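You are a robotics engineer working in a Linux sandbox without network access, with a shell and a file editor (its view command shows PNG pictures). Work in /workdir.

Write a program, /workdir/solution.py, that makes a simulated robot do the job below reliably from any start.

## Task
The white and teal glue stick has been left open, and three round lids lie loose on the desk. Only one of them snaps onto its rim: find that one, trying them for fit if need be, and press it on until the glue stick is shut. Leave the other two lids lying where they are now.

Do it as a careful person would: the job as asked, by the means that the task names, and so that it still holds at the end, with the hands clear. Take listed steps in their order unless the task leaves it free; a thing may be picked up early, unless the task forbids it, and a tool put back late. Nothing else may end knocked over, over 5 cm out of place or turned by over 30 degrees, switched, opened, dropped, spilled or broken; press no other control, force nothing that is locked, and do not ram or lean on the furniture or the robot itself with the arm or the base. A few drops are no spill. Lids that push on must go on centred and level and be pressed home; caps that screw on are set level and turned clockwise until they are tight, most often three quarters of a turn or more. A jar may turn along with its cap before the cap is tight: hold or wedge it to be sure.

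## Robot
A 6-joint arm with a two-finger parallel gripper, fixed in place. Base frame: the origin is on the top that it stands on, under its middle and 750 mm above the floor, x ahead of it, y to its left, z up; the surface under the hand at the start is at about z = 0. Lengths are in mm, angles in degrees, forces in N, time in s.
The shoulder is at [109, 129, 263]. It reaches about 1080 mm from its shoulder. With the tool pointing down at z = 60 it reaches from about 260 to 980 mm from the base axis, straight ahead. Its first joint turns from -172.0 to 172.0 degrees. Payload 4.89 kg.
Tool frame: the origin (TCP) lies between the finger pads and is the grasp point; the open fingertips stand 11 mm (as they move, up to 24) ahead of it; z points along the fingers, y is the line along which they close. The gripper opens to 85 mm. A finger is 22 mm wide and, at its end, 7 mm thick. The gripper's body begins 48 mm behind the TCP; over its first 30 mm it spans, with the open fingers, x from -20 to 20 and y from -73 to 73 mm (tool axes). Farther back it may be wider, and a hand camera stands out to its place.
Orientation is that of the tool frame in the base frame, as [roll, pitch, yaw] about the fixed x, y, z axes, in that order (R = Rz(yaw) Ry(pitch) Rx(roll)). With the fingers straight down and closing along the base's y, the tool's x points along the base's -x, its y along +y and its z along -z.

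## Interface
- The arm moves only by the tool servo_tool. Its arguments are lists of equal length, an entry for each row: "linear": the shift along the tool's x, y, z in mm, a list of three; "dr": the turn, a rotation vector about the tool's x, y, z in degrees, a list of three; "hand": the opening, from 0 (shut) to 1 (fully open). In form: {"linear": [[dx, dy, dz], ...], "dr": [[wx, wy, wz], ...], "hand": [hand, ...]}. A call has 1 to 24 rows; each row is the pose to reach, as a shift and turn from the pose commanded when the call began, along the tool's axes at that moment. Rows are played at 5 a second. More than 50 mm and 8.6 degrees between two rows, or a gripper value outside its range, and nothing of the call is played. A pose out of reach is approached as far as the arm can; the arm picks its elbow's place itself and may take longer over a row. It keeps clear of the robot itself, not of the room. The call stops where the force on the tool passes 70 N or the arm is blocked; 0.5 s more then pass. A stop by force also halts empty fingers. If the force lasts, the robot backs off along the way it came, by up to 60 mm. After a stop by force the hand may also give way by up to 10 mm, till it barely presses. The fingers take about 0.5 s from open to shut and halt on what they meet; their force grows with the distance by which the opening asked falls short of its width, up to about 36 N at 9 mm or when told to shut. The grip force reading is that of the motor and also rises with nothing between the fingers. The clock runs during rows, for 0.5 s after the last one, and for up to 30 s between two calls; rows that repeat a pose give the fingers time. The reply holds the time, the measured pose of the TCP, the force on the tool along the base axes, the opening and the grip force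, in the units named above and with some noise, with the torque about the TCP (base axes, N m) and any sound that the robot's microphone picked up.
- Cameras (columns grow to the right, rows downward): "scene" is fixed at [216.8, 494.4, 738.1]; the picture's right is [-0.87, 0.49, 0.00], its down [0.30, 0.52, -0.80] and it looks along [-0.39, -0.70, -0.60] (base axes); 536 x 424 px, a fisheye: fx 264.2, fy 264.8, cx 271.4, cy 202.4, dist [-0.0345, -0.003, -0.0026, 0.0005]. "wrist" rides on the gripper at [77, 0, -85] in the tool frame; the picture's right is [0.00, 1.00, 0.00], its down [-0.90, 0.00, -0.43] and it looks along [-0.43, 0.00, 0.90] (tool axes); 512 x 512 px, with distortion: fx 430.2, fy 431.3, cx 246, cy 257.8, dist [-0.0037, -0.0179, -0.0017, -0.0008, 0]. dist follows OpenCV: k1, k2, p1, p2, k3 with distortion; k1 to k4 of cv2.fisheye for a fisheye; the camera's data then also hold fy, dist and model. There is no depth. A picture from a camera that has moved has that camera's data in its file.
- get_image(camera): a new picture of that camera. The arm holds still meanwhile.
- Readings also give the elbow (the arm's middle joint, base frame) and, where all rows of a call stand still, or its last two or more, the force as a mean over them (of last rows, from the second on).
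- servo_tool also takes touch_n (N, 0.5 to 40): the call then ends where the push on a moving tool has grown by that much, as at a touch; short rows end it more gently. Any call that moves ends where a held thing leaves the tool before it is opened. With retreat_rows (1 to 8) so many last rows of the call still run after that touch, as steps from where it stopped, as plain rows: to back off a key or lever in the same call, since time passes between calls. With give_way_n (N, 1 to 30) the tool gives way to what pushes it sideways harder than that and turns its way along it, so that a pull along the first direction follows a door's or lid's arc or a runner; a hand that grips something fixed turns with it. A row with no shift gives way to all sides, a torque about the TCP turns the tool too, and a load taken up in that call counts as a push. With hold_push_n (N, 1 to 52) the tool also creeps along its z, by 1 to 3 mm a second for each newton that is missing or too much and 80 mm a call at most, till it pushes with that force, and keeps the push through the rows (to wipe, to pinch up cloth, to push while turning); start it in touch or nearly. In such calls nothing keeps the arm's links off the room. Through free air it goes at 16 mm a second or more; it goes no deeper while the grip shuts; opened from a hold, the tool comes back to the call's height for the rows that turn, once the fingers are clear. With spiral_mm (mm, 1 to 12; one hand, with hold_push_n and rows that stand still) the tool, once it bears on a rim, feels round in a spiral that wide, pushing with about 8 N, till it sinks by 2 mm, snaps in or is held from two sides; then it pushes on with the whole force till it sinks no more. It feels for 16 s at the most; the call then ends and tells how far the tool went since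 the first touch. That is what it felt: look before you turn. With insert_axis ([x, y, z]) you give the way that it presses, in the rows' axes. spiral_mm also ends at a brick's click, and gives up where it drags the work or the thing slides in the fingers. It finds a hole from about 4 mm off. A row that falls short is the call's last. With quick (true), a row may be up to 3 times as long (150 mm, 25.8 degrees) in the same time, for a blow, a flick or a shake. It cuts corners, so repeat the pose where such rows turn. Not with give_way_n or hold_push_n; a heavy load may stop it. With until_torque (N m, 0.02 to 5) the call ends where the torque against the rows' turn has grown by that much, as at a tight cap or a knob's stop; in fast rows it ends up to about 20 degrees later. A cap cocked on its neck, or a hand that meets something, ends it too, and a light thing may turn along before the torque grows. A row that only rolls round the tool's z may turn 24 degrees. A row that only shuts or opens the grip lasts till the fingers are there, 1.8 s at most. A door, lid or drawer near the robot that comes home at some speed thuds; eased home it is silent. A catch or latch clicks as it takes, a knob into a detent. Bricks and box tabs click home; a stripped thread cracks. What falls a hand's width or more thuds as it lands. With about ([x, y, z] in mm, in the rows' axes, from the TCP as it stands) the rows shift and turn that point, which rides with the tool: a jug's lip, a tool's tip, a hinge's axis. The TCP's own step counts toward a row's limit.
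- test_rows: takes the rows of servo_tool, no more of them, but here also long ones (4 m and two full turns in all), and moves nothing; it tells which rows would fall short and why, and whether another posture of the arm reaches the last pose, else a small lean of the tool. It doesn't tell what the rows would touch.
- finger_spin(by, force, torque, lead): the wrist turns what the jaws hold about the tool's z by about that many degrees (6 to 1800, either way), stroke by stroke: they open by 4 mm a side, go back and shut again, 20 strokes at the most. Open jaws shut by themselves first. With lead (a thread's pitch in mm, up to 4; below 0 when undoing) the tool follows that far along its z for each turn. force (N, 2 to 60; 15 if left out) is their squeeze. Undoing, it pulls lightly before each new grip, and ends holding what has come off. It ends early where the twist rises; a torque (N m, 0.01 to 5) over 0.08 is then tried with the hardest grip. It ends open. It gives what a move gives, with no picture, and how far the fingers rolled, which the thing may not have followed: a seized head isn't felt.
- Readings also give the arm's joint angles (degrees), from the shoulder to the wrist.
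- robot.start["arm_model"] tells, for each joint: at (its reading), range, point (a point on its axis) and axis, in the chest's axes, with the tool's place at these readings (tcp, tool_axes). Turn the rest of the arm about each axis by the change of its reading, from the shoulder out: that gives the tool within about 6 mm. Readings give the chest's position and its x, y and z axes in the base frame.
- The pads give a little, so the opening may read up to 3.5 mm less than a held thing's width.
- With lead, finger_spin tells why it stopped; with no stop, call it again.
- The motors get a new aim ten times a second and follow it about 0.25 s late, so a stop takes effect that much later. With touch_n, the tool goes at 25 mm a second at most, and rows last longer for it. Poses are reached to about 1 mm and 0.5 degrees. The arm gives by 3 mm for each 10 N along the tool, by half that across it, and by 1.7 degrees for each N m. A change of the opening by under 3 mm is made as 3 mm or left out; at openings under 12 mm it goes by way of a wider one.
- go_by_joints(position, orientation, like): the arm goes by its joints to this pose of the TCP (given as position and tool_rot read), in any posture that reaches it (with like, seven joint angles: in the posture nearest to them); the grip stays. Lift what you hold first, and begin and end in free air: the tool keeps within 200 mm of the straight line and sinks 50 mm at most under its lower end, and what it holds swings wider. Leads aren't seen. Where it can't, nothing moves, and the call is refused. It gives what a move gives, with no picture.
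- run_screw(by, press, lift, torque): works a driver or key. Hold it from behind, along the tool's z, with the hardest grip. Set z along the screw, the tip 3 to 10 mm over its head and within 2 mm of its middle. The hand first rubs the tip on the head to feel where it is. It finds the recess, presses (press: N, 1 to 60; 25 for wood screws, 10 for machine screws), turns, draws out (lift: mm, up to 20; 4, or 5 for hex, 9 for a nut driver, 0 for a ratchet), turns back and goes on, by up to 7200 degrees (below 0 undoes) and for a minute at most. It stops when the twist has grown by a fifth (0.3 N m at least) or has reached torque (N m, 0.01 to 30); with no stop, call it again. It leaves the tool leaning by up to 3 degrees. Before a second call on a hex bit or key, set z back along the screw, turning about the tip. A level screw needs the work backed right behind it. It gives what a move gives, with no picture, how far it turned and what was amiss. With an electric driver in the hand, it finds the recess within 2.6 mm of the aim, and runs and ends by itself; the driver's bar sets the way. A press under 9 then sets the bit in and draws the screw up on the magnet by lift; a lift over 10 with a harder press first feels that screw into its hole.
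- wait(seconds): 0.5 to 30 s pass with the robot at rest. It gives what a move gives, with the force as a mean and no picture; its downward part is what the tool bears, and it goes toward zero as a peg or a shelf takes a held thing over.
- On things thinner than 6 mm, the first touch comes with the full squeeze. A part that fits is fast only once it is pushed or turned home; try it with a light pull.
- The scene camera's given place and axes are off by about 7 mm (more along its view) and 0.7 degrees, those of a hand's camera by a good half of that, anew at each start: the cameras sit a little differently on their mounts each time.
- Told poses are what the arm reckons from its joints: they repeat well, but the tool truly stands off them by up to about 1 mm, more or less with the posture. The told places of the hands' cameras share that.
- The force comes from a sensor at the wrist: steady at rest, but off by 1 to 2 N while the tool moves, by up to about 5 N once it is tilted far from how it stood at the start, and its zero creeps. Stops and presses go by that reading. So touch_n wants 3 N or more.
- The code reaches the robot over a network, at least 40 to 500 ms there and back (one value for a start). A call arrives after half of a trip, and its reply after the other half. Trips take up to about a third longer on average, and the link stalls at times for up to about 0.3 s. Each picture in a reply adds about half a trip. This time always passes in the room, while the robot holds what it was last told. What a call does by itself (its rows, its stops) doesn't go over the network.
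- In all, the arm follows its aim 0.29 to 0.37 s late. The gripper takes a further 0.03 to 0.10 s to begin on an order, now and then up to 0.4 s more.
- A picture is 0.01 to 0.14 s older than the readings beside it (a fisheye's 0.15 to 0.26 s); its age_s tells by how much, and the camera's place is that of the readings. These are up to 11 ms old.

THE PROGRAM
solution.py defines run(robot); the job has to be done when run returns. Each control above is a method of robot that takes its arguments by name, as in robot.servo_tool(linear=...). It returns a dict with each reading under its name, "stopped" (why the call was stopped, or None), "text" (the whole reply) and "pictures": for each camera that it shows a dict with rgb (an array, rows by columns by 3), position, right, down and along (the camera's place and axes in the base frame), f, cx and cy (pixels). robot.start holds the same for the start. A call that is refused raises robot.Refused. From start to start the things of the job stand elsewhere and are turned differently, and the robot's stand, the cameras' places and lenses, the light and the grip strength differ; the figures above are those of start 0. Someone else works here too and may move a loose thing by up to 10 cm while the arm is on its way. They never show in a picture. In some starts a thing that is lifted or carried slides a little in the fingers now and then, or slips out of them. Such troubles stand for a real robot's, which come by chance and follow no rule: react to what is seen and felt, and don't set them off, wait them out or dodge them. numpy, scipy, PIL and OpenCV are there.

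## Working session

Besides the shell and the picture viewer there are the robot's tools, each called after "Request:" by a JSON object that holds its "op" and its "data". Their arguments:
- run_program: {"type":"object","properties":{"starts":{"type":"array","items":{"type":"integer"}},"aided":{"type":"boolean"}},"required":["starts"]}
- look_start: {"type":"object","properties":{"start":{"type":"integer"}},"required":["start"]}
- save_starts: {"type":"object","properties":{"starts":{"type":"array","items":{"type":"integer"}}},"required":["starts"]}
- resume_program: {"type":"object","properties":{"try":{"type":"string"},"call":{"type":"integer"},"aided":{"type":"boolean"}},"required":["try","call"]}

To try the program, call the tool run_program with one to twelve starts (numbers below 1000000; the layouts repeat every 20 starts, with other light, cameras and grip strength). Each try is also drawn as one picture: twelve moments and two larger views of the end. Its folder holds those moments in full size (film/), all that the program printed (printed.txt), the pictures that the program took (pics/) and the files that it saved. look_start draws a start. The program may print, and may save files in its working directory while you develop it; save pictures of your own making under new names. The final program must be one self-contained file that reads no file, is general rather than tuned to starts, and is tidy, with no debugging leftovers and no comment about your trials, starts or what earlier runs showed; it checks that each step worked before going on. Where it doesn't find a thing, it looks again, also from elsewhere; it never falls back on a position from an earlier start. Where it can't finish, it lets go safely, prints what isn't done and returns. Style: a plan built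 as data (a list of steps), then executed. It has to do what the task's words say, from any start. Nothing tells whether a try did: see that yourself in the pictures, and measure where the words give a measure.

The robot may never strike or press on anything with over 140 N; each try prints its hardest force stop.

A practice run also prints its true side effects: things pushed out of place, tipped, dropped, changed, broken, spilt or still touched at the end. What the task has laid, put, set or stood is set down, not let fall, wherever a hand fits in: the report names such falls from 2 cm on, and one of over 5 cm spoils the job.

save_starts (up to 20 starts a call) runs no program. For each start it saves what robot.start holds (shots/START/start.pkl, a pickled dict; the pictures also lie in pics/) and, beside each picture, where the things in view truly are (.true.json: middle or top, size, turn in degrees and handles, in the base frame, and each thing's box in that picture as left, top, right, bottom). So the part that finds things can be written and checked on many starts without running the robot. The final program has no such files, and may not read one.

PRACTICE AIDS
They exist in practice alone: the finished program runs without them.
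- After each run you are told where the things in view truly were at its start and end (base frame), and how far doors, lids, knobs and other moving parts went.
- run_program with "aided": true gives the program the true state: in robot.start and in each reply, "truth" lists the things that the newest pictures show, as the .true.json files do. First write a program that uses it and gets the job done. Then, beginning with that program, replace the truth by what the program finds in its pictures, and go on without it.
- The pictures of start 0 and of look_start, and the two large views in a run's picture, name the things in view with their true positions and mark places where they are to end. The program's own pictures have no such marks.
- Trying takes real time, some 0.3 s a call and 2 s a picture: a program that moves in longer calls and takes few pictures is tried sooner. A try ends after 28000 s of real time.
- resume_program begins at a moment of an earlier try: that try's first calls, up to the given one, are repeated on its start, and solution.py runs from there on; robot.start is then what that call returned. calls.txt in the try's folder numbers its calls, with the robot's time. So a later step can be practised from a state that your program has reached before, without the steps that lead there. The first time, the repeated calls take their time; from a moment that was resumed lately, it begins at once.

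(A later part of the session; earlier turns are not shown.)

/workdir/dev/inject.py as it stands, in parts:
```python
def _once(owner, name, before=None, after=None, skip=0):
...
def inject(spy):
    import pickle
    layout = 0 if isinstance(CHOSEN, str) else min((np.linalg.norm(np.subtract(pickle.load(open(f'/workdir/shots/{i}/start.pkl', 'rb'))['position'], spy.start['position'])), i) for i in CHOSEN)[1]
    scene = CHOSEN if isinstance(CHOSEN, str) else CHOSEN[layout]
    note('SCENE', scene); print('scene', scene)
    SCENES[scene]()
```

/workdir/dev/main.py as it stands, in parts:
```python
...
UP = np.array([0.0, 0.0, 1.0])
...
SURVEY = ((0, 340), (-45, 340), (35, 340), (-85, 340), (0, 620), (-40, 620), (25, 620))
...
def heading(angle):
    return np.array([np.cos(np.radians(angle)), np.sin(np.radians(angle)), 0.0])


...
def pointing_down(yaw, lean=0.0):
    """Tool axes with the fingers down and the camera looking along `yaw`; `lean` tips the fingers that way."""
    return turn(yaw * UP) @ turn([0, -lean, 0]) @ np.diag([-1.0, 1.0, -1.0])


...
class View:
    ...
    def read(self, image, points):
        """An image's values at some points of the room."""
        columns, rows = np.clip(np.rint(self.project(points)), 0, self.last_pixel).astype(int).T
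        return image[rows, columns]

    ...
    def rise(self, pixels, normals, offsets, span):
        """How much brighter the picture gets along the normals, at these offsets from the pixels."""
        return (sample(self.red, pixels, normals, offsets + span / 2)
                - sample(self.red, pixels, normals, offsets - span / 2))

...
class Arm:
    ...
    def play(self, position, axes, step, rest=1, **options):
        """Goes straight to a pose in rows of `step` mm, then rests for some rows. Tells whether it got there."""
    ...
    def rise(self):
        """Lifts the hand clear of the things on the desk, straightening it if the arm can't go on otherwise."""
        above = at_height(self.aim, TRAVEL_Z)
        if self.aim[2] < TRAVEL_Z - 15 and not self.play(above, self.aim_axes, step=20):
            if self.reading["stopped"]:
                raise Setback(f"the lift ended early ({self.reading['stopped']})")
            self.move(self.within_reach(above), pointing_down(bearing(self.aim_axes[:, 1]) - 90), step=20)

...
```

```bash
cd /workdir && sed -n 330,680p dev/main.py
```

```text
        pixels = self.project(points)
        normals = unit((self.project(points + 0.1 * tangents) - pixels)[:, ::-1] * [1, -1] + 1e-9)
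        steps = np.array([-2.5, -1.2, -0.25, 0.25, 1.2, 2.5])
        rays = self.rays(pixels[:, None] + steps[:, None] * normals[:, None])
        drawn = body.trace(self.eye, rays).reshape(len(points), -1) == TEAL
        outward, inward = np.all(drawn == (steps < 0), axis=1), np.all(drawn == (steps > 0), axis=1)
        normals[inward] *= -1
        keep = (outward | inward) & self.inside(pixels, 4)
        for other in others:
            keep &= ~other.trace(self.eye, rays).reshape(len(points), -1).any(axis=1)

        offsets, teal = np.arange(-reach, reach + 0.1, 0.25), self.teal.astype(np.float32)
        rise = self.rise(pixels, normals, offsets, 1.5)
        rise *= sample(teal, pixels, normals, offsets - 2.0) > 0.5
        rise *= sample(teal, pixels, normals, offsets + 2.5) < 0.5
        found = self.steepest(pixels + offsets[rise.argmax(axis=1), None] * normals, normals)
        good = keep & (rise.max(axis=1) > 6)
        return Outline(self, points[good], normals[good], found[good], good.sum() / max(keep.sum(), 1))

    def arc(self, centre, points, reach):
        """Finds an arc round `centre` that is darker inside, within `reach` pixels of where it is expected."""
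        pixels = self.project(points)
        normals = unit(np.gradient(pixels, axis=0)[:, ::-1] * [1, -1] + 1e-9)
        normals *= np.copysign(1, np.sum(normals * (pixels - self.project(centre))))
        way, offsets = unit(normals.mean(axis=0)), np.arange(-reach, reach + 0.1, 0.5)
        rise = self.rise(pixels, way[None], offsets, 3.0).mean(axis=0)
        innermost = np.argmax((rise >= 0.5 * rise.max()) & (rise == ndimage.maximum_filter1d(rise, 9)))
        return Outline(self, points, normals, self.steepest(pixels + offsets[innermost] * way, normals), 1.0)


class Outline(NamedTuple):
    """Points of a body, the pixels where a view shows them, and the share of them that was found."""
    view: View
    points: np.ndarray
    normals: np.ndarray
    pixels: np.ndarray
    share: float

    def misfit(self, points):
        return np.sum((self.view.project(points) - self.pixels) * self.normals, axis=1) - self.view.blur


class Sighting(NamedTuple):
    """A fitted body, and how well it fits, from 0 to 1."""
    body: Body
    quality: float


def best(sightings):
    """The sightings that fit well enough, the best first."""
    return sorted((seen for seen in sightings if seen.quality > GOOD_SIGHTING), key=lambda seen: -seen.quality)


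def solve(errors, expected, likely, start, rounds=6):
    """Robust least squares: brings errors(x), in pixels, to zero, with x `likely` this near `expected`."""
    x = start
    for _ in range(rounds):
        now = errors(x)
        slopes = np.column_stack([(errors(x + step) - now) / 1e-3 for step in 1e-3 * np.diag(likely)])
        weighted = slopes.T / (0.5 * np.hypot(0.4, now))
        x = x - likely * np.linalg.solve(weighted @ slopes + np.eye(len(x)),
                                         weighted @ now + (x - expected) / likely)
    return x, float(np.mean(np.abs(errors(x))))


def settle(body, outlines, ways, gone):
    """How far to move a body along each way to lie on its outlines, and the misfit that is left."""
    def errors(x):
        return np.concatenate([line.misfit(body.carry(line.points, x @ ways)) for line in outlines])

    return solve(errors, -gone, np.ones(len(ways)), np.zeros(len(ways)))


def fit(views, body, ways, others=(), reaches=(7, 4, 2)):
    """Moves a body onto its outline in one or more views."""
    gone = np.zeros(len(ways))
    for reach in reaches:
        outlines = [view.outline(body, reach, others) for view in views]
        if min(len(line.points) for line in outlines) < 10:
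            return Sighting(body, 0.0)
        step, misfit = settle(body, outlines, ways, gone)
        gone, body = gone + step, body.moved(step @ ways)
    return Sighting(body, min(line.view.match(body, others) * line.share for line in outlines) * np.exp(-misfit))


def fit_between_pads(view, cap, axes):
    """Fits the held cap by the arcs that stand clear of the fingers: its mouth, and both edges of its top."""
    ways = BETWEEN_PADS @ np.kron(np.eye(2), axes.T)
    for reaches in ((36, 36), (4, 4, 24), (4, 4, 8), (3, 3, 3), (1, 1, 1)):
        spokes, top = cap.spokes(view.eye, np.arange(-48, 49, 3)), cap.flipped().foot
        circles = (cap.foot, CAP_RADIUS), (top, 0.4 - CAP_RADIUS), (top, CAP_RADIUS - 0.6)
        arcs = [view.arc(centre, centre + radius * spokes, reach)
                for (centre, radius), reach in zip(circles, reaches)]
        step, misfit = settle(cap, arcs, ways, np.zeros(len(ways)))
        cap = cap.moved(step @ ways)
    return Sighting(cap, view.match(cap) * np.exp(-misfit))


def mouth_as_foot(views, cap):
    """Turns a fitted cap end for end where needed, so that its foot is the dark, hollow end."""
    view, cap = min(((view, end) for view in views for end in (cap, cap.flipped())),
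                    key=lambda pair: unit(pair[0].eye - pair[1].foot) @ pair[1].axis)
    return cap if view.shade_of_foot(cap) < 0.6 else cap.flipped()


def calibrate(views, bodies):
    """Finds the camera's mount and the place of one standing body, as it was fitted in several views.

    Also tells whether the views agree on them.
    """
    outlines = [view.outline(body, 2) for view, body in zip(views, bodies)]
    expected = np.r_[MOUNT_AS_TOLD, bodies[0].foot[:2], np.zeros(3 * len(views))]
    likely = np.r_[4, 4, 7, 0.5, 0.5, 0.5, 0.3, 50, 50, np.full(3 * len(views), 0.15)]

    def errors(x):
        for view in views:
            view.set_mount(x[:7])
        return np.concatenate([line.misfit(line.points - body.foot + at_height(x[7:9], 0) + shake)
                               for line, body, shake in zip(outlines, bodies, x[9:].reshape(-1, 3))])

    x, misfit = solve(errors, expected, likely, expected, rounds=12)
    return x[:7], at_height(x[7:9], 0), misfit < 0.6 and np.abs(x[9:]).max() < 1.5


# --------------------------------------------------------------------------------------------- arm

class Setback(Exception):
    """A step did not work out; the plan is taken up again from what is known then."""


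class Arm:
    """Straight moves in the base frame, on top of servo_tool."""

    def __init__(self, robot):
        self.robot, self.reading = robot, robot.start
        self.aim, self.aim_axes, self.opening = self.position, self.axes, FULL_OPENING
        self.first_axis = at_height(robot.start["arm_model"]["point"][0], 0)
        self.idle_push = self.push
        camera = View(robot.start["pictures"]["wrist"], MOUNT_AS_TOLD)
        self.in_camera = camera.told_axes.T @ (self.position - camera.told_eye), camera.told_axes.T @ self.axes

    @property
    def position(self):
        return np.array(self.reading["position"], float)

    @property
    def axes(self):
        return Rotation.from_euler("xyz", self.reading["tool_rot"], degrees=True).as_matrix()

    @property
    def push(self):
        return float(self.reading.get("mean force", self.reading["ft_force"])[2])

    @property
    def grips_cap(self):
        return any(abs(self.reading["gripper_width"] + 1 - size) < 4 for size in (2 * CAP_RADIUS, CAP_HEIGHT))

    @property
    def heard_snap(self):
        return "snap" in str(self.reading.get("heard"))

    def pose_in(self, view):
        """The tool's position and axes when a picture was taken."""
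        return view.told_eye + view.told_axes @ self.in_camera[0], view.told_axes @ self.in_camera[1]

    def outward(self, point):
        return bearing(point - self.first_axis)

    def swing(self, position, axes):
        """How far the hand in a pose is turned from looking outward."""
        return (bearing(axes[:, 1]) - self.outward(position) + 90) % 360 - 180

    def within_reach(self, position):
        """The nearest position that the arm reaches with the fingers down."""
        distance = flat_distance(position, self.first_axis)
        return position + (np.clip(distance, NEAREST, FARTHEST) - distance) * heading(self.outward(position))

    def way_to(self, position, axes):
        """The shift and the turn from the commanded pose to another, in the tool's axes."""
        return (self.aim_axes.T @ (position - self.aim),
                Rotation.from_matrix(self.aim_axes.T @ axes).as_rotvec(degrees=True))

    def reaches(self, poses):
        """Whether the arm can come down to the first of these poses, go through them, and rise from the last."""
        first, last = ((at_height(position, TRAVEL_Z), axes) for position, axes in (poses[0], poses[-1]))
        ways = [self.way_to(*pose) for pose in (first, *poses, last)]
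        reply = self.robot.test_rows(linear=[shift.tolist() for shift, _ in ways],
                                     dr=[twist.tolist() for _, twist in ways], hand=[1.0] * len(ways))
        return not reply.get("would fall short")

    def play(self, position, axes, step, rest=1, **options):
        """Goes straight to a pose in rows of `step` mm, then rests for some rows. Tells whether it got there."""
        while True:
            shift, twist = self.way_to(position, axes)
            count = np.ceil(max(1, np.linalg.norm(shift) / step, np.linalg.norm(twist) / 8))
            shares = np.minimum(np.arange(1, count + rest + 1) / count, 1)[:24, None]
            self.reading = self.robot.servo_tool(linear=(shares * shift).tolist(), dr=(shares * twist).tolist(),
                                                 hand=[self.opening / FULL_OPENING] * len(shares), **options)
            self.aim = self.aim + self.aim_axes @ (shares[-1] * shift)
            self.aim_axes = self.aim_axes @ turn(shares[-1] * twist)
            lag = np.linalg.norm(self.aim - self.position) - GIVE_PER_NEWTON * abs(self.push)
            if self.reading["stopped"] or lag > 5:
                self.aim, self.aim_axes = self.position, self.axes
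                return False
            if shares[-1, 0] == 1:
                return True

    def move(self, position, axes=None, step=40.0, rest=1):
        if not self.play(position, self.aim_axes if axes is None else axes, step, rest):
            raise Setback(f"a move ended early ({self.reading['stopped'] or 'out of reach'})")

    def feel(self, position, step, force=LIGHT_TOUCH):
        """Goes toward a position until the push has grown by `force`. Tells whether it met something."""
        self.idle_push = self.push
        return not self.play(position, self.aim_axes, step, touch_n=force)

    def ease_off(self):
        """Rises until the hand no longer presses on what it felt."""
        for _ in range(5):
            if self.push - self.idle_push < 1.3:
                return
            self.move(self.aim + GIVE_PER_NEWTON * (self.push - self.idle_push) * UP, step=3, rest=2)

    def set_opening(self, opening):
        if opening != self.opening:
            self.opening = opening
            self.play(self.aim, self.aim_axes, step=1)

    def nudge(self, point, by):
        """Shifts a point of the tool sideways; over a small way by swinging the wrist, which is finer."""
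        if np.linalg.norm(by) > 1.3:
            self.move(self.aim + by)
        else:
            wrist = self.aim - WRIST_LENGTH * self.aim_axes[:, 2]
            lever = point - wrist
            swing = turn(np.degrees(np.cross(lever, by) / (lever @ lever)))
            self.move(wrist + swing @ (self.aim - wrist), swing @ self.aim_axes)

    def rise(self):
        """Lifts the hand clear of the things on the desk, straightening it if the arm can't go on otherwise."""
        above = at_height(self.aim, TRAVEL_Z)
        if self.aim[2] < TRAVEL_Z - 15 and not self.play(above, self.aim_axes, step=20):
            if self.reading["stopped"]:
                raise Setback(f"the lift ended early ({self.reading['stopped']})")
            self.move(self.within_reach(above), pointing_down(bearing(self.aim_axes[:, 1]) - 90), step=20)

    def travel(self, position, axes, step=40.0):
        """Goes to a pose over the things on the desk: clear of them, and turning the way that the wrist can."""
        self.rise()
        if abs(self.swing(position, axes) - self.swing(self.aim, self.aim_axes)) > 150:
            self.move(self.aim, pointing_down(self.outward(self.aim)), rest=0)
        self.move(position, axes, step)


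# --------------------------------------------------------------------------------------------- job

class Job:
    """What is known of the glue stick and its cap, and the steps that work on them."""

    def __init__(self, robot):
        self.robot, self.arm = robot, Arm(robot)
        self.mount, self.calibrated = MOUNT_AS_TOLD, False
        self.stick = None       # in the base frame
        self.cap = None         # in the base frame, while it is loose
        self.held = None        # in the tool frame, while it is in the hand
        self.lids = None        # points on the other lids round the loose cap
        self.last_seen = []     # places to search first
        self.ruled_out = []     # places where a closer look found nothing
        self.misgrips = []      # poses in which the hand did not get hold of the cap
        self.snapped = False

    # Seeing

    def look(self):
        return View(self.robot.get_image(camera="wrist")["pictures"]["wrist"], self.mount)

    def look_at(self, point, swing=0.0, z=TRAVEL_Z, short=30.0, aside=0.0):
        """A view of a point, with the hand turned by `swing`, stopped `short` of it and set `aside`."""
        axes = pointing_down(self.arm.outward(point) + swing)
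        self.arm.travel(self.arm.within_reach(at_height(point, z) + axes @ [short, aside, 0]), axes)
        return self.look()

    def sightings(self, view, models, known, ways, others):
        """Fits the models to the teal patches, those near a known body if there is one. The best comes first."""
        guesses = [view.lay_over(model, pixel) for pixel in view.blobs() for model in models]
        if known:
            guesses = [known] + [guess for guess in guesses if flat_distance(guess.foot, known.foot) < 150]
        else:
            guesses = [guess for guess in guesses
                       if all(flat_distance(guess.middle, place) > 30 for place in self.ruled_out)]
        fitted = [(guess, fit([view], guess, ways, others)) for guess in guesses]
        return best(seen for guess, seen in fitted if abs(seen.body.foot[2] - guess.foot[2]) < 22)

    def see_stick(self, view, shape=OPEN_STICK, others=()):
        """Notes where a view shows the glue stick. Gives the fitted body, or None if it isn't seen."""
        found = self.sightings(view, [Body(shape, ORIGIN, UP)], self.stick and replace(self.stick, shape=shape),
                               ON_DESK if self.calibrated else NEAR_DESK, others)
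        if not found:
            return None
        self.stick = Body(BARREL, at_height(found[0].body.foot, 0), UP)
        return found[0].body

    def see_cap(self, view):
        """The ways in which a view may show the loose cap: standing, lying, or on the glue stick."""
        models = [Body(CAP, ORIGIN, UP)] + [Body(CAP, CAP_RADIUS * UP, heading(a)) for a in range(0, 180, 30)]
        others = [self.stick] if self.stick else []
        found = self.sightings(view, models, self.cap, NEAR_DESK, others)
        for stick, z in product(others, (RIM_Z, NECK_TOP_Z)):
            seen = fit([view], Body(CAP, stick.foot + z * UP, UP), NEAR_DESK, others, (12, 7, 4, 2))
            if np.linalg.norm(seen.body.foot - stick.foot - z * UP) < 15:
                found.append(seen)
        return best(found)

    def see_held_cap(self, view):
        """Measures how the cap sits between the fingers, and gives it in the base frame."""
        if not self.arm.grips_cap:
            raise Setback("the cap has left the fingers")
        position, axes = self.arm.pose_in(view)
        seen = fit_between_pads(view, self.held.from_frame(position, axes), axes)
        if seen.quality < GOOD_HOLD:
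            self.put_down()
            raise Setback("the cap sat askew between the fingers")
        self.held = seen.body.in_frame(position, axes)
        return seen.body

    def offset_from_neck(self, view, cap):
        """The level way from the held cap's mouth to the middle of the neck; None if the glue stick isn't seen."""
        return at_height(self.stick.foot - cap.foot, 0) if self.see_stick(view, others=[cap]) else None

    def miss_stick(self):
        self.last_seen, self.stick = [self.stick.foot], None
        self.ruled_out += self.last_seen
        raise Setback("the glue stick is not where it was seen")

    def miss_cap(self):
        self.last_seen, self.cap = [self.cap.middle], None
        self.ruled_out += self.last_seen
        raise Setback("the cap is not where it was seen")

    @property
    def cap_is_seated(self):
        return flat_distance(self.cap.foot, self.stick.foot) < 4 and abs(self.cap.foot[2] - RIM_Z) < 5

    # Handling

    def room(self, lids, position, axes):
        """How far the hand in a pose stays from the other lids, and from the glue stick unless the cap is on it."""
        gaps = [gap_to_hand(lids, position, axes)]
        if self.stick and not (self.cap and self.cap.middle[2] > RIM_Z):
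            barrel = self.stick.foot + np.linspace(0, GLUE_TOP_Z - CAP_RADIUS, 9)[:, None] * UP
            gaps.append(gap_to_hand(barrel, position, axes) - CAP_RADIUS)
```

```bash
cd /workdir && sed -n 680,1010p dev/main.py; cat dev/build.sh; cat dev/inject.py
```

```text
            gaps.append(gap_to_hand(barrel, position, axes) - CAP_RADIUS)
        return min(gaps)

    def choose(self, options, lids, enough, least):
        """Of some runs of poses, the first in reach with `enough` room, or else the roomiest; None if none will do."""
        options = [poses for poses in options if abs(self.arm.swing(*poses[0])) < 120
                   and not any(alike(poses[0], pose) for pose in self.misgrips)]
        rooms = [min(self.room(lids, *pose) for pose in poses) for poses in options]
        for number in np.argsort(-np.minimum(rooms, enough), kind="stable")[:30]:
            if rooms[number] >= least and self.arm.reaches(options[number]):
                return options[number]
        return None

    def fingertip_poses(self, yaw, leans, back=0.0):
        """Poses with the cap in the fingertips, as deep as the desk allows and set `back` from its middle."""
        middle, depth = self.cap.middle - back * heading(yaw), 13.5 + 0.15 * abs(leans[0])
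        return [(middle - depth * axes[:, 2], axes) for axes in (pointing_down(yaw, lean) for lean in leans)]

    def grip(self, position, axes):
        """Comes down round the cap, looks that it is still there unless the glue stick hides it, and grips it."""
        arm, stick = self.arm, replace(self.stick, shape=OPEN_STICK)
        self.misgrips.append((position, axes))
        arm.set_opening(GRIP_OPENING)
        arm.travel(at_height(position, TRAVEL_Z), axes)
        if arm.feel(position, step=5, force=5):
            if arm.position[2] > position[2] + 3:
                raise Setback("the hand met something on its way down to the cap")
            arm.move(arm.aim + 2 * UP)
        view = self.look()
        hidden = stick.trace(view.eye, (self.cap.middle - view.eye)[None]).any()
        if not hidden and view.match(self.cap, [stick]) < 0.5:
            raise Setback("the cap is not between the fingers")
        arm.set_opening(0.0)
        if not arm.grips_cap:
            raise Setback("the fingers did not close on the cap")
        self.misgrips = []
        cap = self.cap.in_frame(*arm.pose_in(view))
        axis = unit(cap.axis * ([0, 1, 0] if abs(cap.axis[1]) > 0.7 else [1, 0, 1]))
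        self.held, self.cap = Body(CAP, cap.middle * [1, 0, 1] - axis * CAP_HEIGHT / 2, axis), None

    def resting_at(self, spot, axes):
        """The tool's position at which the held cap rests on a spot of the desk."""
        x, y, z = axes @ self.held.axis
        return at_height(spot, abs(z) * CAP_HEIGHT / 2 + np.hypot(x, y) * CAP_RADIUS) - axes @ self.held.middle

    def turn_cap(self, poses):
        """Grips the cap, tips it about its middle just clear of the desk, and sets it down again."""
        arm, axes = self.arm, poses[-1][1]
        self.grip(*poses[0])
        position = self.resting_at(arm.aim + arm.aim_axes @ self.held.middle, axes)
        arm.move(arm.aim + 20 * UP, step=10)
        arm.move(position + 20 * UP, axes)
        arm.feel(position - 8 * UP, step=4)
        self.let_go()

    def move_cap(self):
        """Takes the cap out of a tight spot, by its sides or by its ends, with the hand leaning away if need be."""
        yaws = bearing(self.cap.axis) + np.arange(0, 360, 90 if 30 < self.cap.tilt < 150 else 30)
        options = [self.fingertip_poses(yaw, [lean], 0.25 * lean) for lean in (0, -25, 25) for yaw in yaws]
        poses = self.choose(options, self.lids, enough=10, least=-2)
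        if not poses:
            raise Setback("the hand has no clear way to the cap")
        self.grip(*poses[0])
        self.put_down()

    def put_down(self):
        """Sets the held cap down as it is, on a bare spot where the hand has room to turn it, and lets go."""
        arm, here = self.arm, at_height(self.arm.aim, 0)
        lean, crosswise = np.degrees(np.arcsin(-arm.aim_axes[2, 0])), 90 * round(abs(self.held.axis[1]))
        view = self.look_at(here, z=200, short=0)
        spots = [spot for spot in here + np.mgrid[-210:211:30, -210:211:30, 0:1].reshape(3, -1).T
                 if 380 < flat_distance(spot, arm.first_axis) < 820 and view.is_bare(spot)]
        options = []
        for spot, side in product(sorted(spots, key=lambda spot: flat_distance(spot, here)), (-1, 1)):
            yaw = arm.outward(spot) + 70 * side
            stages = [pointing_down(yaw - crosswise * side, lean)] + [pointing_down(yaw, a) for a in QUARTER_TURN]
            options.append([(self.resting_at(spot, stages[0]), axes) for axes in stages])
        poses = self.choose(options, view.other_lids(), enough=35, least=0)
        if not poses:
            raise Setback("no bare spot for the cap is in view")
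        position, axes = poses[0]
        arm.travel(at_height(position, TRAVEL_Z), axes, step=25)
        arm.feel(position - 8 * UP, step=4)
        self.let_go()

    def hover(self):
        """Holds the cap level over the glue stick. Gives the cap and the small offset that is left."""
        arm, swings = self.arm, [0, -40, 40]
        for _ in range(7):
            axes = pointing_down(arm.outward(self.stick.foot) + swings[0])
            axes = turn(np.degrees(np.cross(axes @ self.held.axis, UP))) @ axes
            arm.travel(at_height(self.stick.foot, GLUE_TOP_Z + 26) - axes @ self.held.foot, axes, step=25)
            view = self.look()
            cap = self.see_held_cap(view)
            offset = self.offset_from_neck(view, cap)
            if offset is None:
                swings = swings[1:] or self.miss_stick()
            elif np.linalg.norm(offset) < 2.5 and cap.tilt < 2:
                return cap, offset
        raise Setback("the cap does not line up with the glue stick")

    # Steps

    def make_ready(self):
        """Lifts the hand clear of the desk, open unless it still holds the cap."""
        arm = self.arm
        if self.held and not arm.grips_cap:
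            self.held, self.last_seen = None, [arm.position]
        if self.held is None:
            arm.set_opening(max(arm.opening, GRIP_OPENING))
        arm.rise()
        if self.held is None:
            arm.set_opening(FULL_OPENING)

    def search(self):
        """Looks where a missing thing was last, then from all the survey's places, until both are known."""
        arm = self.arm
        poses = [(at_height(place, 300), pointing_down(arm.outward(place), -10)) for place in self.last_seen]
        poses += [(arm.first_axis + distance * heading(angle) + 360 * UP, pointing_down(angle, -3))
                  for angle, distance in SURVEY]
        self.last_seen = []
        for position, axes in poses:
            arm.rise()
            arm.play(position, axes, step=40)
            view = self.look()
            if self.stick is None:
                self.see_stick(view)
            if not (self.cap or self.held) and (found := self.see_cap(view)):
                self.cap = found[0].body
            if self.stick and (self.cap or self.held):
                return
        self.ruled_out = []
        raise Setback("no lid as wide as the rim is in view" if self.stick else "the glue stick is not in view")

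    def measure_stick(self):
        """Looks at the glue stick from four places, which fixes both its place and the camera's mount."""
        views, bodies = [], []
        for number, place in enumerate(STICK_VIEWS):
            view = self.look_at(self.stick.foot, *place)
            if body := self.see_stick(view):
                views.append(view)
                bodies.append(body)
            if len(views) == 4 or number + 1 - len(views) == 3:
                break
        if len(views) < 3:
            self.miss_stick()
        mount, foot, agreed = calibrate(views, bodies)
        if not agreed:
            raise Setback("the views of the glue stick disagree")
        self.mount, self.stick, self.calibrated = mount, Body(BARREL, foot, UP), True

    def measure_cap(self):
        """Looks at the cap from two sides, to be sure of its size and to learn how it stands or lies."""
        views = []
        for swing in (-55, 55, 0):
            view = self.look_at(self.cap.middle, swing)
            self.see_stick(view)
            found = self.see_cap(view)
            for pair in [(earlier, view) for earlier in views]:
                seen = best(fit(pair, guess.body, ANY_POSE, [self.stick], (14, 7, 4, 2)) for guess in found[:4])
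                if seen:
                    self.cap = mouth_as_foot(pair, seen[0].body)
                    self.lids = np.vstack([each.other_lids() for each in pair])
                    return
            if found:
                self.cap = found[0].body
                views.append(view)
        self.miss_cap()

    def right_cap(self):
        """Stands a fallen cap on its mouth by quarter turns, moving it first if the hand can't lean there."""
        for _ in range(5):
            outward = self.arm.outward(self.cap.middle)
            mouthward = [bearing(-self.cap.axis)] if self.cap.tilt < 150 else outward + np.array([70, -70, 0, 180])
            options = [self.fingertip_poses(way, QUARTER_TURN[::-1]) for way in mouthward]
            options += [self.fingertip_poses(way + 180, QUARTER_TURN) for way in mouthward]
            if poses := self.choose(options, self.lids, enough=10, least=4):
                self.turn_cap(poses)
            else:
                self.move_cap()
            self.measure_cap()
            if self.cap.tilt < 30:
                return
        raise Setback("the cap does not stay on its mouth")

    def take_cap(self):
        """Grips the cap from above, with the hand turned clear of its neighbours, and lifts it."""
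        outward = self.arm.outward(self.cap.middle)
        options = [[(self.cap.middle + 10 * UP, pointing_down(outward + swing))]
                   for swing in sorted(range(-110, 111, 10), key=abs)]
        poses = self.choose(options, self.lids, enough=12, least=2)
        if not poses:
            self.move_cap()
            raise Setback("it stood in a tight spot, and was moved out of it first")
        self.grip(*poses[0])
        self.arm.rise()
        self.see_held_cap(self.look())

    def slip_on(self):
        """Lowers the cap over the neck to just above the rim, lining it up anew wherever it catches."""
        arm = self.arm
        for distance, way in FEELERS:
            cap, offset = self.hover()
            if arm.feel(arm.aim + offset + (NECK_TOP_Z + 2.5 - cap.foot[2]) * UP, step=4):
                continue
            for nudges_left in (2, 1, 0):
                view = self.look()
                cap = self.held.from_frame(*arm.pose_in(view))
                offset = self.offset_from_neck(view, cap)
                if offset is None:
                    raise Setback("the glue stick is not seen under the cap")
                offset += distance * heading(way)
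                if np.linalg.norm(offset) < 0.4 or not nudges_left:
                    break
                arm.nudge(cap.foot, offset)
            if not arm.feel(arm.aim + (RIM_Z + 4 - cap.foot[2]) * UP, step=1.5):
                return
        raise Setback("the cap keeps catching on the neck")

    def press(self, force):
        """Presses down from 4 mm above home, and notes a snap. Tells whether something bore the push."""
        arm = self.arm
        met = arm.feel(arm.aim - (7 + GIVE_PER_NEWTON * force) * UP, step=1.0, force=force)
        self.snapped = arm.heard_snap
        return met or arm.push - arm.idle_push > force / 3

    def press_in_grip(self):
        if not (self.press(PRESS_IN_GRIP) or self.snapped):
            raise Setback("the cap did not meet the rim")

    def let_go(self):
        """Takes the load off and opens by stages, so that the fingers don't flick what they leave."""
        arm = self.arm
        arm.ease_off()
        self.cap, self.held = self.held.from_frame(arm.position, arm.axes), None
        for opening in (*arm.reading["gripper_width"] + np.array([1.5, 6.5]), GRIP_OPENING):
            arm.set_opening(opening)
        self.make_ready()

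    def check_seated(self):
        """Looks that the glue stick stands upright with the cap down on its rim."""
        for swing in (0, -50, 50):
            seen = self.see_stick(self.look_at(self.stick.foot, swing, z=170, short=0), SHUT_STICK)
            if seen and abs(seen.foot[2]) < 3:
                return
        raise Setback("the cap is not seen down on the rim")

    def press_on_top(self):
        """Presses a cap that sits loose on the rim home with the shut fingertips."""
        arm, home_z = self.arm, RIM_Z + CAP_HEIGHT + FINGERTIP
        arm.set_opening(0.0)
        arm.travel(at_height(self.stick.foot, TRAVEL_Z), pointing_down(arm.outward(self.stick.foot)))
        if arm.feel(at_height(arm.aim, home_z + 4), step=3):
            raise Setback("the cap stands too high on the neck")
        borne = self.press(PRESS_ON_TOP)
        self.snapped |= borne and arm.position[2] < home_z + 0.5
        arm.ease_off()
        arm.move(at_height(arm.aim, TRAVEL_Z), step=10)
        if not self.snapped:
            raise Setback("the cap does not snap on")
        self.make_ready()
        self.check_seated()

    def give_up(self):
        """Leaves the cap standing safely and the hand clear."""
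        if self.held and self.snapped:
            self.let_go()
        self.make_ready()
        if self.held:
            self.put_down()


class Step(NamedTuple):
    name: str
    action: Callable
    needed: Callable


PLAN = [
    Step("free the hand", Job.make_ready, lambda job: not (job.held and job.snapped)),
    Step("find the glue stick and its cap", Job.search, lambda job: not (job.stick and (job.cap or job.held))),
    Step("measure the glue stick", Job.measure_stick, lambda job: not job.calibrated),
    Step("measure the cap", Job.measure_cap, lambda job: job.cap and not job.snapped),
    Step("stand the cap up", Job.right_cap, lambda job: job.cap and not job.snapped and job.cap.tilt >= 30),
    Step("take the cap", Job.take_cap, lambda job: job.cap and not job.snapped and not job.cap_is_seated),
    Step("slip the cap over the neck", Job.slip_on, lambda job: job.held and not job.snapped),
    Step("press the cap home", Job.press_in_grip, lambda job: job.held and not job.snapped),
    Step("let go of the cap", Job.let_go, lambda job: job.held),
    Step("see the cap on the rim", Job.check_seated, lambda job: True),
    Step("press on the cap's top", Job.press_on_top, lambda job: not job.snapped),
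]


def run(robot):
    job = Job(robot)
    for _ in range(ATTEMPTS):
        try:
            for step in PLAN:
                if step.needed(job):
                    step.action(job)
        except (Setback, robot.Refused) as trouble:
            print(f"Could not {step.name}: {trouble}.")
        else:
            print("The glue stick is shut.")
            return
    try:
        job.give_up()
    except (Setback, robot.Refused) as trouble:
        print(f"Could not set the cap down and clear the hand: {trouble}.")
    print("Not done: the cap snapped on, but the glue stick was not seen standing shut." if job.snapped
          else "Not done: the glue stick is still open.")
#!/bin/bash
cd /workdir
if [ -n "$1" ]; then (cat dev/main.py dev/debug.py dev/inject.py; echo "CHOSEN = $1") > solution.py; else cat dev/main.py dev/debug.py > solution.py; fi
python3 -c "import ast;ast.parse(open('solution.py').read())"


def _once(owner, name, before=None, after=None, skip=0):
    f = getattr(owner, name); n = [0]
    def g(job, *a, **k):
        n[0] += 1; now = n[0] == skip + 1
        if now and before: note('INJECT before', name); before(job)
        r = f(job, *a, **k)
        if now and after: note('INJECT after', name); after(job)
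        return r
    setattr(owner, name, g)
def _drop(job, by=(0, 0, 0), lean=0):
    arm = job.arm
    arm.move(arm.aim + by, arm.aim_axes @ turn([0, lean, 0]))
    arm.set_opening(34.); arm.move(at_height(arm.aim, 150)); arm.set_opening(0.)
def _quarter(job, way, leans=QUARTER_TURN[::-1]):
    job.turn_cap(job.fingertip_poses(way, leans)); job.measure_cap()
def _beside(job, angle, gap=29):
    """Lays the cap down, then carries it by its ends or sides next to the stick."""
    _quarter(job, -70 if job.stick.foot[1] < job.cap.foot[1] else 70)
    arm, lean = job.arm, 25
    yaw = bearing(job.cap.axis) + angle
    if abs((yaw - arm.outward(job.cap.middle) + 180) % 360 - 180) > 100: yaw += 180
    job.grip(*job.fingertip_poses(yaw, [lean], 6)[0])
    yaw = arm.outward(job.stick.foot) + (80 if job.stick.foot[1] > 0 else -80); axes = pointing_down(yaw, lean)
    p = job.resting_at(job.stick.foot - gap * heading(yaw), axes)
    arm.travel(at_height(p, 160), axes); arm.feel(p - 8 * UP, step=4); job.let_go(); job.measure_cap()
def _to_upside(job):
    way = -70 if job.stick.foot[1] < job.cap.foot[1] else 70
    _quarter(job, way)
    way = bearing(job.cap.axis)
    if abs(way - job.arm.outward(job.cap.middle)) < 110: _quarter(job, way)
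    else: _quarter(job, way + 180, QUARTER_TURN)
def _shift(what, by):
    return lambda job: setattr(job, what, getattr(job, what).shifted(np.array(by, float)))
def _set(**k): globals().update(k)
def _random(job):
    rng = np.random.default_rng(); arm = job.arm
    t = rng.uniform(0.3, 1.0); by = at_height(t * (job.stick.foot - arm.aim), 0) + np.r_[rng.normal(0, 15, 2), 0]
    arm.move(arm.aim + by)
    _drop(job, (0, 0, 0), -rng.uniform(10, 35))
SCENES = {
    'random': lambda: _once(Job, 'hover', before=_random),
    'transit': lambda: _once(Job, 'hover', before=lambda j: _drop(j, (-50, 20, 0))),
    'tumble': lambda: _once(Job, 'hover', before=lambda j: _drop(j, (-50, 20, 0), 45)),
    'seated': lambda: _once(Job, 'slip_on', after=lambda j: (_drop(j), j.see_held_cap(None))),
    'perched': lambda: _once(Job, 'hover', after=lambda j: (_drop(j, (2, 0, -31)), j.see_held_cap(None))),
    'edge': lambda: _once(Job, 'hover', after=lambda j: (_drop(j, (8, 5, 0)), j.see_held_cap(None))),
    'weak': lambda: _set(PRESS_IN_GRIP=5.0),
    'stick': lambda: _once(Job, 'hover', before=_shift('stick', (70, -60, 0))),
    'cap': lambda: _once(Job, 'measure_cap', after=_shift('cap', (30, -50, 0))),
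    'lying': lambda: _once(Job, 'measure_cap', after=lambda j: _quarter(j, 70)),
    'beside': lambda: _once(Job, 'measure_cap', after=lambda j: _beside(j, 90)),
    'upside': lambda: _once(Job, 'measure_cap', after=_to_upside),
}
def inject(spy):
    import pickle
    layout = 0 if isinstance(CHOSEN, str) else min((np.linalg.norm(np.subtract(pickle.load(open(f'/workdir/shots/{i}/start.pkl', 'rb'))['position'], spy.start['position'])), i) for i in CHOSEN)[1]
    scene = CHOSEN if isinstance(CHOSEN, str) else CHOSEN[layout]
    note('SCENE', scene); print('scene', scene)
    SCENES[scene]()
```

```bash
cd /workdir && dev/build.sh "'random'" && tail -3 solution.py && cat dev/debug.py | head -60
```

```text
    note('SCENE', scene); print('scene', scene)
    SCENES[scene]()
CHOSEN = 'random'


_run = run
_log = open('log.txt', 'w')
def note(*a):
    print(*a, file=_log, flush=True)
class _Spy:
    def __init__(s, robot):
        s._r = robot; s.start = robot.start; s.Refused = robot.Refused; s.n = 0; s.last = None; s.hook = None
    def __getattr__(s, name):
        f = getattr(s._r, name)
        def g(**kw):
            if s.hook: kw = s.hook(s, name, kw) or kw
            r = f(**kw); s.n += 1
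            if r.get('stopped') or r.get('heard'):
                note(f'[{s.n}] t={r.get("clock")} heard={r.get("heard")} pos={r.get("position")} F={r.get("ft_force")} w={r.get("gripper_width")} stopped={str(r.get("stopped"))[:110]}')
            if name == 'test_rows' and r.get('would fall short'): note(f'[{s.n}] short', r['would fall short'][:90])
            if name == 'get_image':
                t = [(x['name'][-3:], x['centre'], x.get('tilt')) for x in r.get('truth', []) if 'glue' in x['name']]
                note(f'[{s.n}] picture', t if t != s.last else '')
                s.last = t
            return r
        return g
def _show(x):
    if isinstance(x, Sighting): return f'{_show(x.body)} q{x.quality:.2f}'
    if isinstance(x, Body): return f'{x.foot} {x.axis}'
    if isinstance(x, list): return ' | '.join(_show(y) for y in x[:2])
    return str(x)
def _wrap(owner, name, tell):
    f = getattr(owner, name) if owner else globals()[name]
    def g(*a, **k):
        r = f(*a, **k); t = tell(a, r)
        if t: note(' ', name, t)
        return r
    setattr(owner, name, g) if owner else globals().__setitem__(name, g)
_wrap(Job, 'sightings', lambda a, r: {CAP: 'cap', OPEN_STICK: 'open', SHUT_STICK: 'shut'}[a[2][0].shape] + ' ' + _show(r))
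_wrap(None, 'fit', lambda a, r: len(a[0]) > 1 and _show(r))
_wrap(None, 'fit_between_pads', lambda a, r: f'q{r.quality:.2f}')
_wrap(None, 'calibrate', lambda a, r: _show(r))
_wrap(Job, 'see_held_cap', lambda a, r: _show(a[0].held))
_wrap(Job, 'offset_from_neck', lambda a, r: f'{None if r is None else r[:2]} z={a[2].foot[2]:.1f}')
_wrap(Job, 'choose', lambda a, r: 'none' if not r else f'{[o is r for o in a[1]].index(True)} of {len(a[1])} poses {len(r)} room {min(a[0].room(a[2], *p) for p in r):.1f} at {r[0][0]} z-axis {r[0][1][:, 2]}')
_wrap(Job, 'press', lambda a, r: f'{r} snapped={a[0].snapped} pos={a[0].arm.position} push={a[0].arm.push}')
_wrap(View, 'shade_of_foot', lambda a, r: f'{r:.2f}')
_match = View.match
def _grip(f):
    def g(job, *a):
        def m(v, *b):
            r = _match(v, *b); note('  between fingers', round(r, 2)); return r
        View.match = m
        try: return f(job, *a)
        finally: View.match = _match; note('  gripped', job.arm.reading['gripper_width'], job.arm.reading['grasp_force'])
    return g
Job.grip = _grip(Job.grip)
def _step(s):
    def g(job):
        note('==', s.name)
        try: getattr(job, s.action.__name__)()
        except Exception as e:
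            note('setback:', repr(e)); raise
```

Request:
{"op": "run_program", "data": {"starts": [1,3,7,11,16,19], "aided": true}}

```text
start 1: the program ran to its end; ended at 158 s after 83 calls; force stops 0; side effects: none; picture: runs/028_start1/film.png
truly, at the start (base frame, mm): glue stick middle [552.0, -469.0, 41.0], turned 135.0 degrees; glue stick cap middle [226.0, -240.0, 18.0], turned 135.0 degrees; lid middle [270.0, -313.0, 8.0], turned 135.0 degrees
truly, at the end (base frame, mm): glue stick middle [552.0, -468.0, 41.0], turned 135.0 degrees; glue stick cap middle [552.0, -468.0, 80.0], turned 138.0 degrees; lid middle [532.0, -546.0, 8.0], turned 135.0 degrees; white tape roll middle [371.0, -716.0, 7.0], turned 135.0 degrees; lid middle [270.0, -313.0, 8.0], turned 135.0 degrees; backing card middle [342.0, -722.0, 2.0], its own corners [[425.0, -739.0, 1.0], [345.0, -639.0, 1.0], [259.0, -703.0, 3.0], [339.0, -807.0, 4.0]], 100% lying open
scene random
Could not slip the cap over the neck: the cap has left the fingers.
The glue stick is shut.

start 3: the program ran to its end; ended at 252 s after 150 calls; force stops 0; side effects: none; picture: runs/028_start3/film.png
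truly, at the start (base frame, mm): glue stick middle [334.0, -62.0, 41.0], turned -20.0 degrees; lid middle [519.0, 30.0, 8.0], turned 0.0 degrees; glue stick cap middle [570.0, 10.0, 18.0], turned 0.0 degrees; self-adhesive button middle [475.0, 271.0, 4.0], turned 20.0 degrees; lid middle [169.0, 10.0, 8.0], turned 0.0 degrees
truly, at the end (base frame, mm): glue stick middle [333.0, -61.0, 41.0], turned -21.0 degrees; glue stick cap middle [333.0, -61.0, 80.0], turned 101.0 degrees; lid middle [169.0, 10.0, 8.0], turned 0.0 degrees; lid middle [519.0, 30.0, 8.0], turned 0.0 degrees; film strip paper middle [210.0, 243.0, 0.0], its own corners [[202.0, 216.0, 0.0], [234.0, 227.0, 0.0], [219.0, 270.0, 0.0], [186.0, 260.0, 0.0]], 100% lying open; paper camera middle [188.0, 243.0, 2.0], its own corners [[166.0, 225.0, 2.0], [192.0, 214.0, 2.0], [210.0, 261.0, 2.0], [185.0, 272.0, 3.0]], 100% lying open; white tape roll middle [132.0, 244.0, 7.0], turned 0.0 degrees; round paper tag middle [171.0, 277.0, 3.0], its own corners [[152.0, 257.0, 2.0], [192.0, 257.0, 3.0], [190.0, 297.0, 4.0], [149.0, 297.0, 3.0]], 100% lying open; backing card middle [148.0, 269.0, 2.0], its own corners [[77.0, 222.0, 1.0], [204.0, 208.0, 1.0], [220.0, 314.0, 3.0], [89.0, 331.0, 4.0]], 100% lying open; brown tape roll middle [264.0, 337.0, 3.0], turned 0.0 degrees
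scene random
Could not take the cap: the lift ended early (stopped in row 6: the held thing left the tool; the commanded pose is now the measured one).
Could not take the cap: the lift ended early (stopped in row 7: the held thing left the tool; the commanded pose is now the measured one).
Could not slip the cap over the neck: the cap has left the fingers.
The glue stick is shut.

start 7: the program ran to its end; ended at 193 s after 103 calls; force stops 0; side effects: none; picture: runs/028_start7/film.png
truly, at the start (base frame, mm): glue stick middle [475.0, 99.0, 41.0], turned 33.0 degrees; star sticker middle [450.0, 453.0, 3.0], turned 0.0 degrees; heart sticker middle [500.0, 303.0, 2.0], turned 0.0 degrees; scrapbook page middle [520.0, 346.0, 2.0], turned -5.0 degrees; long piece of twine middle [580.0, 328.0, 5.0]; short piece of twine middle [463.0, 291.0, 3.0]; checked paper scrap middle [470.0, 562.0, 0.0], its own corners [[425.0, 551.0, 0.0], [509.0, 538.0, 0.0], [515.0, 573.0, 0.0], [431.0, 586.0, 0.0]], 100% lying open; self-adhesive button middle [475.0, 271.0, 4.0], turned 20.0 degrees; ticket booth sticker middle [631.0, 333.0, 6.0], turned 0.0 degrees; fairground print paper scrap middle [600.0, 578.0, 0.0], its own corners [[543.0, 548.0, 0.0], [662.0, 563.0, 0.0], [657.0, 608.0, 0.0], [538.0, 593.0, 0.0]], 100% lying open; small plain button middle [476.0, 641.0, 10.0], turned 90.0 degrees; dotted paper scrap middle [375.0, 600.0, 0.0], its own corners [[331.0, 568.0, 0.0], [428.0, 593.0, 0.0], [419.0, 632.0, 0.0], [322.0, 607.0, 0.0]], 100% lying open; small plain button middle [456.0, 649.0, 10.0], turned 60.0 degrees; button dish middle [470.0, 655.0, 12.0], turned 0.0 degrees; small plain button middle [484.0, 661.0, 10.0], turned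 0.0 degrees; wide white paper strip middle [259.0, 476.0, 4.0], its own corners [[227.0, 456.0, 6.0], [239.0, 445.0, 8.0], [281.0, 505.0, 1.0], [227.0, 456.0, 6.0]], 100% lying open
truly, at the end (base frame, mm): glue stick middle [475.0, 99.0, 41.0], turned 33.0 degrees; glue stick cap middle [475.0, 99.0, 80.0], turned 83.0 degrees; self-adhesive button middle [475.0, 271.0, 4.0], turned 20.0 degrees; heart sticker middle [500.0, 303.0, 2.0], turned 0.0 degrees; lid middle [320.0, -94.0, 8.0], turned 0.0 degrees; long piece of twine middle [580.0, 328.0, 5.0]; scrapbook page middle [520.0, 346.0, 2.0], turned -5.0 degrees; lid middle [670.0, -74.0, 8.0], turned 0.0 degrees; ticket booth sticker middle [631.0, 333.0, 6.0], turned 0.0 degrees; film strip paper middle [210.0, 243.0, 0.0], its own corners [[202.0, 216.0, 0.0], [234.0, 227.0, 0.0], [219.0, 270.0, 0.0], [186.0, 260.0, 0.0]], 100% lying open; brown tape roll middle [264.0, 337.0, 3.0], turned 0.0 degrees; paper camera middle [188.0, 243.0, 2.0], its own corners [[166.0, 225.0, 2.0], [192.0, 214.0, 2.0], [210.0, 261.0, 2.0], [185.0, 272.0, 3.0]], 100% lying open; black paper offcut middle [164.0, 216.0, 0.0], its own corners [[157.0, 175.0, 0.0], [199.0, 208.0, 0.0], [175.0, 254.0, 0.0], [123.0, 226.0, 0.0]], 100% lying open; round paper tag middle [171.0, 277.0, 3.0], its own corners [[152.0, 257.0, 2.0], [192.0, 257.0, 3.0], [190.0, 297.0, 4.0], [149.0, 297.0, 3.0]], 100% lying open; paper label middle [142.0, 219.0, 2.0], its own corners [[128.0, 219.0, 2.0], [155.0, 214.0, 2.0], [157.0, 219.0, 2.0], [129.0, 224.0, 2.0]], 100% lying open; paper word strip middle [136.0, 210.0, 1.0], its own corners [[122.0, 208.0, 1.0], [150.0, 207.0, 1.0], [151.0, 212.0, 1.0], [122.0, 213.0, 1.0]], 100% lying open
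scene random
Could not slip the cap over the neck: the cap has left the fingers.
The glue stick is shut.

start 11: the program ran to its end; ended at 178 s after 101 calls; force stops 0; side effects: none; picture: runs/028_start11/film.png
truly, at the start (base frame, mm): glue stick middle [393.0, -79.0, 41.0], turned 9.0 degrees; self-adhesive button middle [475.0, 271.0, 4.0], turned 20.0 degrees; short piece of twine middle [463.0, 291.0, 3.0]; heart sticker middle [500.0, 303.0, 2.0], turned 0.0 degrees; long piece of twine middle [580.0, 328.0, 5.0]; scrapbook page middle [520.0, 346.0, 2.0], turned -5.0 degrees; ticket booth sticker middle [631.0, 333.0, 6.0], turned 0.0 degrees; glue stick cap middle [570.0, 10.0, 18.0], turned 0.0 degrees; lid middle [670.0, 85.0, 8.0], turned 0.0 degrees; lid middle [320.0, 65.0, 8.0], turned 0.0 degrees; star sticker middle [450.0, 453.0, 3.0], turned 0.0 degrees; brown tape roll middle [264.0, 337.0, 3.0], turned 0.0 degrees; film strip paper middle [210.0, 243.0, 0.0], its own corners [[202.0, 216.0, 0.0], [234.0, 227.0, 0.0], [219.0, 270.0, 0.0], [186.0, 260.0, 0.0]], 100% lying open
truly, at the end (base frame, mm): glue stick middle [393.0, -79.0, 41.0], turned 9.0 degrees; glue stick cap middle [393.0, -79.0, 80.0], turned 57.0 degrees; lid middle [320.0, 65.0, 8.0], turned 0.0 degrees; lid middle [670.0, 85.0, 8.0], turned 0.0 degrees; self-adhesive button middle [475.0, 271.0, 4.0], turned 20.0 degrees; film strip paper middle [210.0, 243.0, 0.0], its own corners [[202.0, 216.0, 0.0], [234.0, 227.0, 0.0], [219.0, 270.0, 0.0], [186.0, 260.0, 0.0]], 100% lying open; black paper offcut middle [164.0, 216.0, 0.0], its own corners [[157.0, 175.0, 0.0], [199.0, 208.0, 0.0], [175.0, 254.0, 0.0], [123.0, 226.0, 0.0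]], 100% lying open; short piece of twine middle [463.0, 291.0, 3.0]; paper camera middle [188.0, 243.0, 2.0], its own corners [[166.0, 225.0, 2.0], [192.0, 214.0, 2.0], [210.0, 261.0, 2.0], [185.0, 272.0, 3.0]], 100% lying open; heart sticker middle [500.0, 303.0, 2.0], turned 0.0 degrees; seat ticket middle [139.0, 242.0, 2.0], its own corners [[117.0, 230.0, 2.0], [164.0, 235.0, 2.0], [161.0, 252.0, 2.0], [114.0, 251.0, 2.0]], 100% lying open; white tape roll middle [132.0, 244.0, 7.0], turned 0.0 degrees; starry paper card middle [124.0, 238.0, 1.0], its own corners [[89.0, 217.0, 1.0], [164.0, 212.0, 1.0], [159.0, 260.0, 2.0], [84.0, 262.0, 2.0]], 100% lying open; paper ticket middle [131.0, 245.0, 2.0], its own corners [[123.0, 226.0, 2.0], [153.0, 245.0, 2.0], [140.0, 264.0, 3.0], [110.0, 244.0, 2.0]], 100% lying open; round paper tag middle [171.0, 277.0, 3.0], its own corners [[152.0, 257.0, 2.0], [192.0, 257.0, 3.0], [190.0, 297.0, 4.0], [149.0, 297.0, 3.0]], 100% lying open
scene random
Could not slip the cap over the neck: the cap has left the fingers.
The glue stick is shut.

start 16: the program ran to its end; ended at 182 s after 103 calls; force stops 0; side effects: none; picture: runs/028_start16/film.png
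truly, at the start (base frame, mm): glue stick middle [746.0, 19.0, 41.0], turned -45.0 degrees; glue stick cap middle [570.0, 10.0, 18.0], turned 0.0 degrees; lid middle [505.0, 10.0, 8.0], turned 0.0 degrees; lid middle [855.0, 30.0, 8.0], turned 0.0 degrees
truly, at the end (base frame, mm): glue stick middle [747.0, 19.0, 41.0], turned -45.0 degrees; glue stick cap middle [747.0, 19.0, 80.0], turned -133.0 degrees; lid middle [858.0, 29.0, 8.0], turned -1.0 degrees; lid middle [505.0, 10.0, 8.0], turned 0.0 degrees; ticket booth sticker middle [631.0, 333.0, 6.0], turned 0.0 degrees; scrapbook page middle [520.0, 346.0, 2.0], turned -5.0 degrees; card middle [880.0, 410.0, 0.0], turned 4.0 degrees
truly, parts that move: press crank turns from 0 (shut) to 360 (open) degrees: 0 at the start, 0 to 0 on the way, 0 at the end; punch lever turns from -14 (shut) to 0 (open) degrees: -14 at the start, -14 to -14 on the way, -14 at the end; punch ram slides from -1 (shut) to 14 (open) mm: 12.2 at the start, 12.2 to 12.2 on the way, 12.2 at the end
scene random
Could not slip the cap over the neck: the cap has left the fingers.
The glue stick is shut.

start 19: the program ran to its end; ended at 109 s after 63 calls; force stops 0; side effects: none; picture: runs/028_start19/film.png
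truly, at the start (base frame, mm): glue stick middle [458.0, -429.0, 41.0], turned 82.0 degrees; lid middle [267.0, -309.0, 8.0], turned 135.0 degrees; glue stick cap middle [226.0, -240.0, 18.0], turned 135.0 degrees; self-adhesive button middle [109.0, -492.0, 4.0], turned 155.0 degrees; short piece of twine middle [103.0, -515.0, 3.0]; scrapbook page middle [24.0, -514.0, 2.0], turned 130.0 degrees; film strip paper middle [316.0, -660.0, 0.0], its own corners [[341.0, -646.0, 0.0], [310.0, -631.0, 0.0], [291.0, -673.0, 0.0], [321.0, -688.0, 0.0]], 100% lying open; black paper offcut middle [368.0, -673.0, 0.0], its own corners [[401.0, -649.0, 0.0], [348.0, -643.0, 0.0], [333.0, -692.0, 0.0], [390.0, -709.0, 0.0]], 100% lying open; lid middle [528.0, -542.0, 8.0], turned 135.0 degrees; backing card middle [342.0, -722.0, 2.0], its own corners [[425.0, -739.0, 1.0], [345.0, -639.0, 1.0], [259.0, -703.0, 3.0], [339.0, -807.0, 4.0]], 100% lying open; sheet of clear wrapping film middle [346.0, -723.0, 1.0], its own corners [[435.0, -743.0, 0.0], [351.0, -631.0, 0.0], [254.0, -701.0, 2.0], [344.0, -815.0, 3.0]], 100% lying open
truly, at the end (base frame, mm): glue stick middle [457.0, -428.0, 41.0], turned 82.0 degrees; glue stick cap middle [457.0, -428.0, 80.0], turned 132.0 degrees; lid middle [528.0, -542.0, 8.0], turned 135.0 degrees
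scene random
Could not slip the cap over the neck: the cap has left the fingers.
The glue stick is shut.
```

```bash
cd /workdir && python3 - <<'E'
s=open('dev/inject.py').read()
if "'survey'" not in s:
    s=s.replace("SCENES = {","""def _survey(job):
    arm = job.arm
    for angle, distance in SURVEY:
        arm.rise(); ok = arm.play(arm.first_axis + distance * heading(angle) + 360 * UP, pointing_down(angle, -3), step=40)
        print('survey', angle, distance, ok, arm.reading['stopped'], arm.reading['ft_force'])
SCENES = {
    'survey': lambda: _once(Job, 'search', before=_survey),""")
    open('dev/inject.py','w').write(s)
E
dev/build.sh "'survey'"
```

```text
(no output)
```

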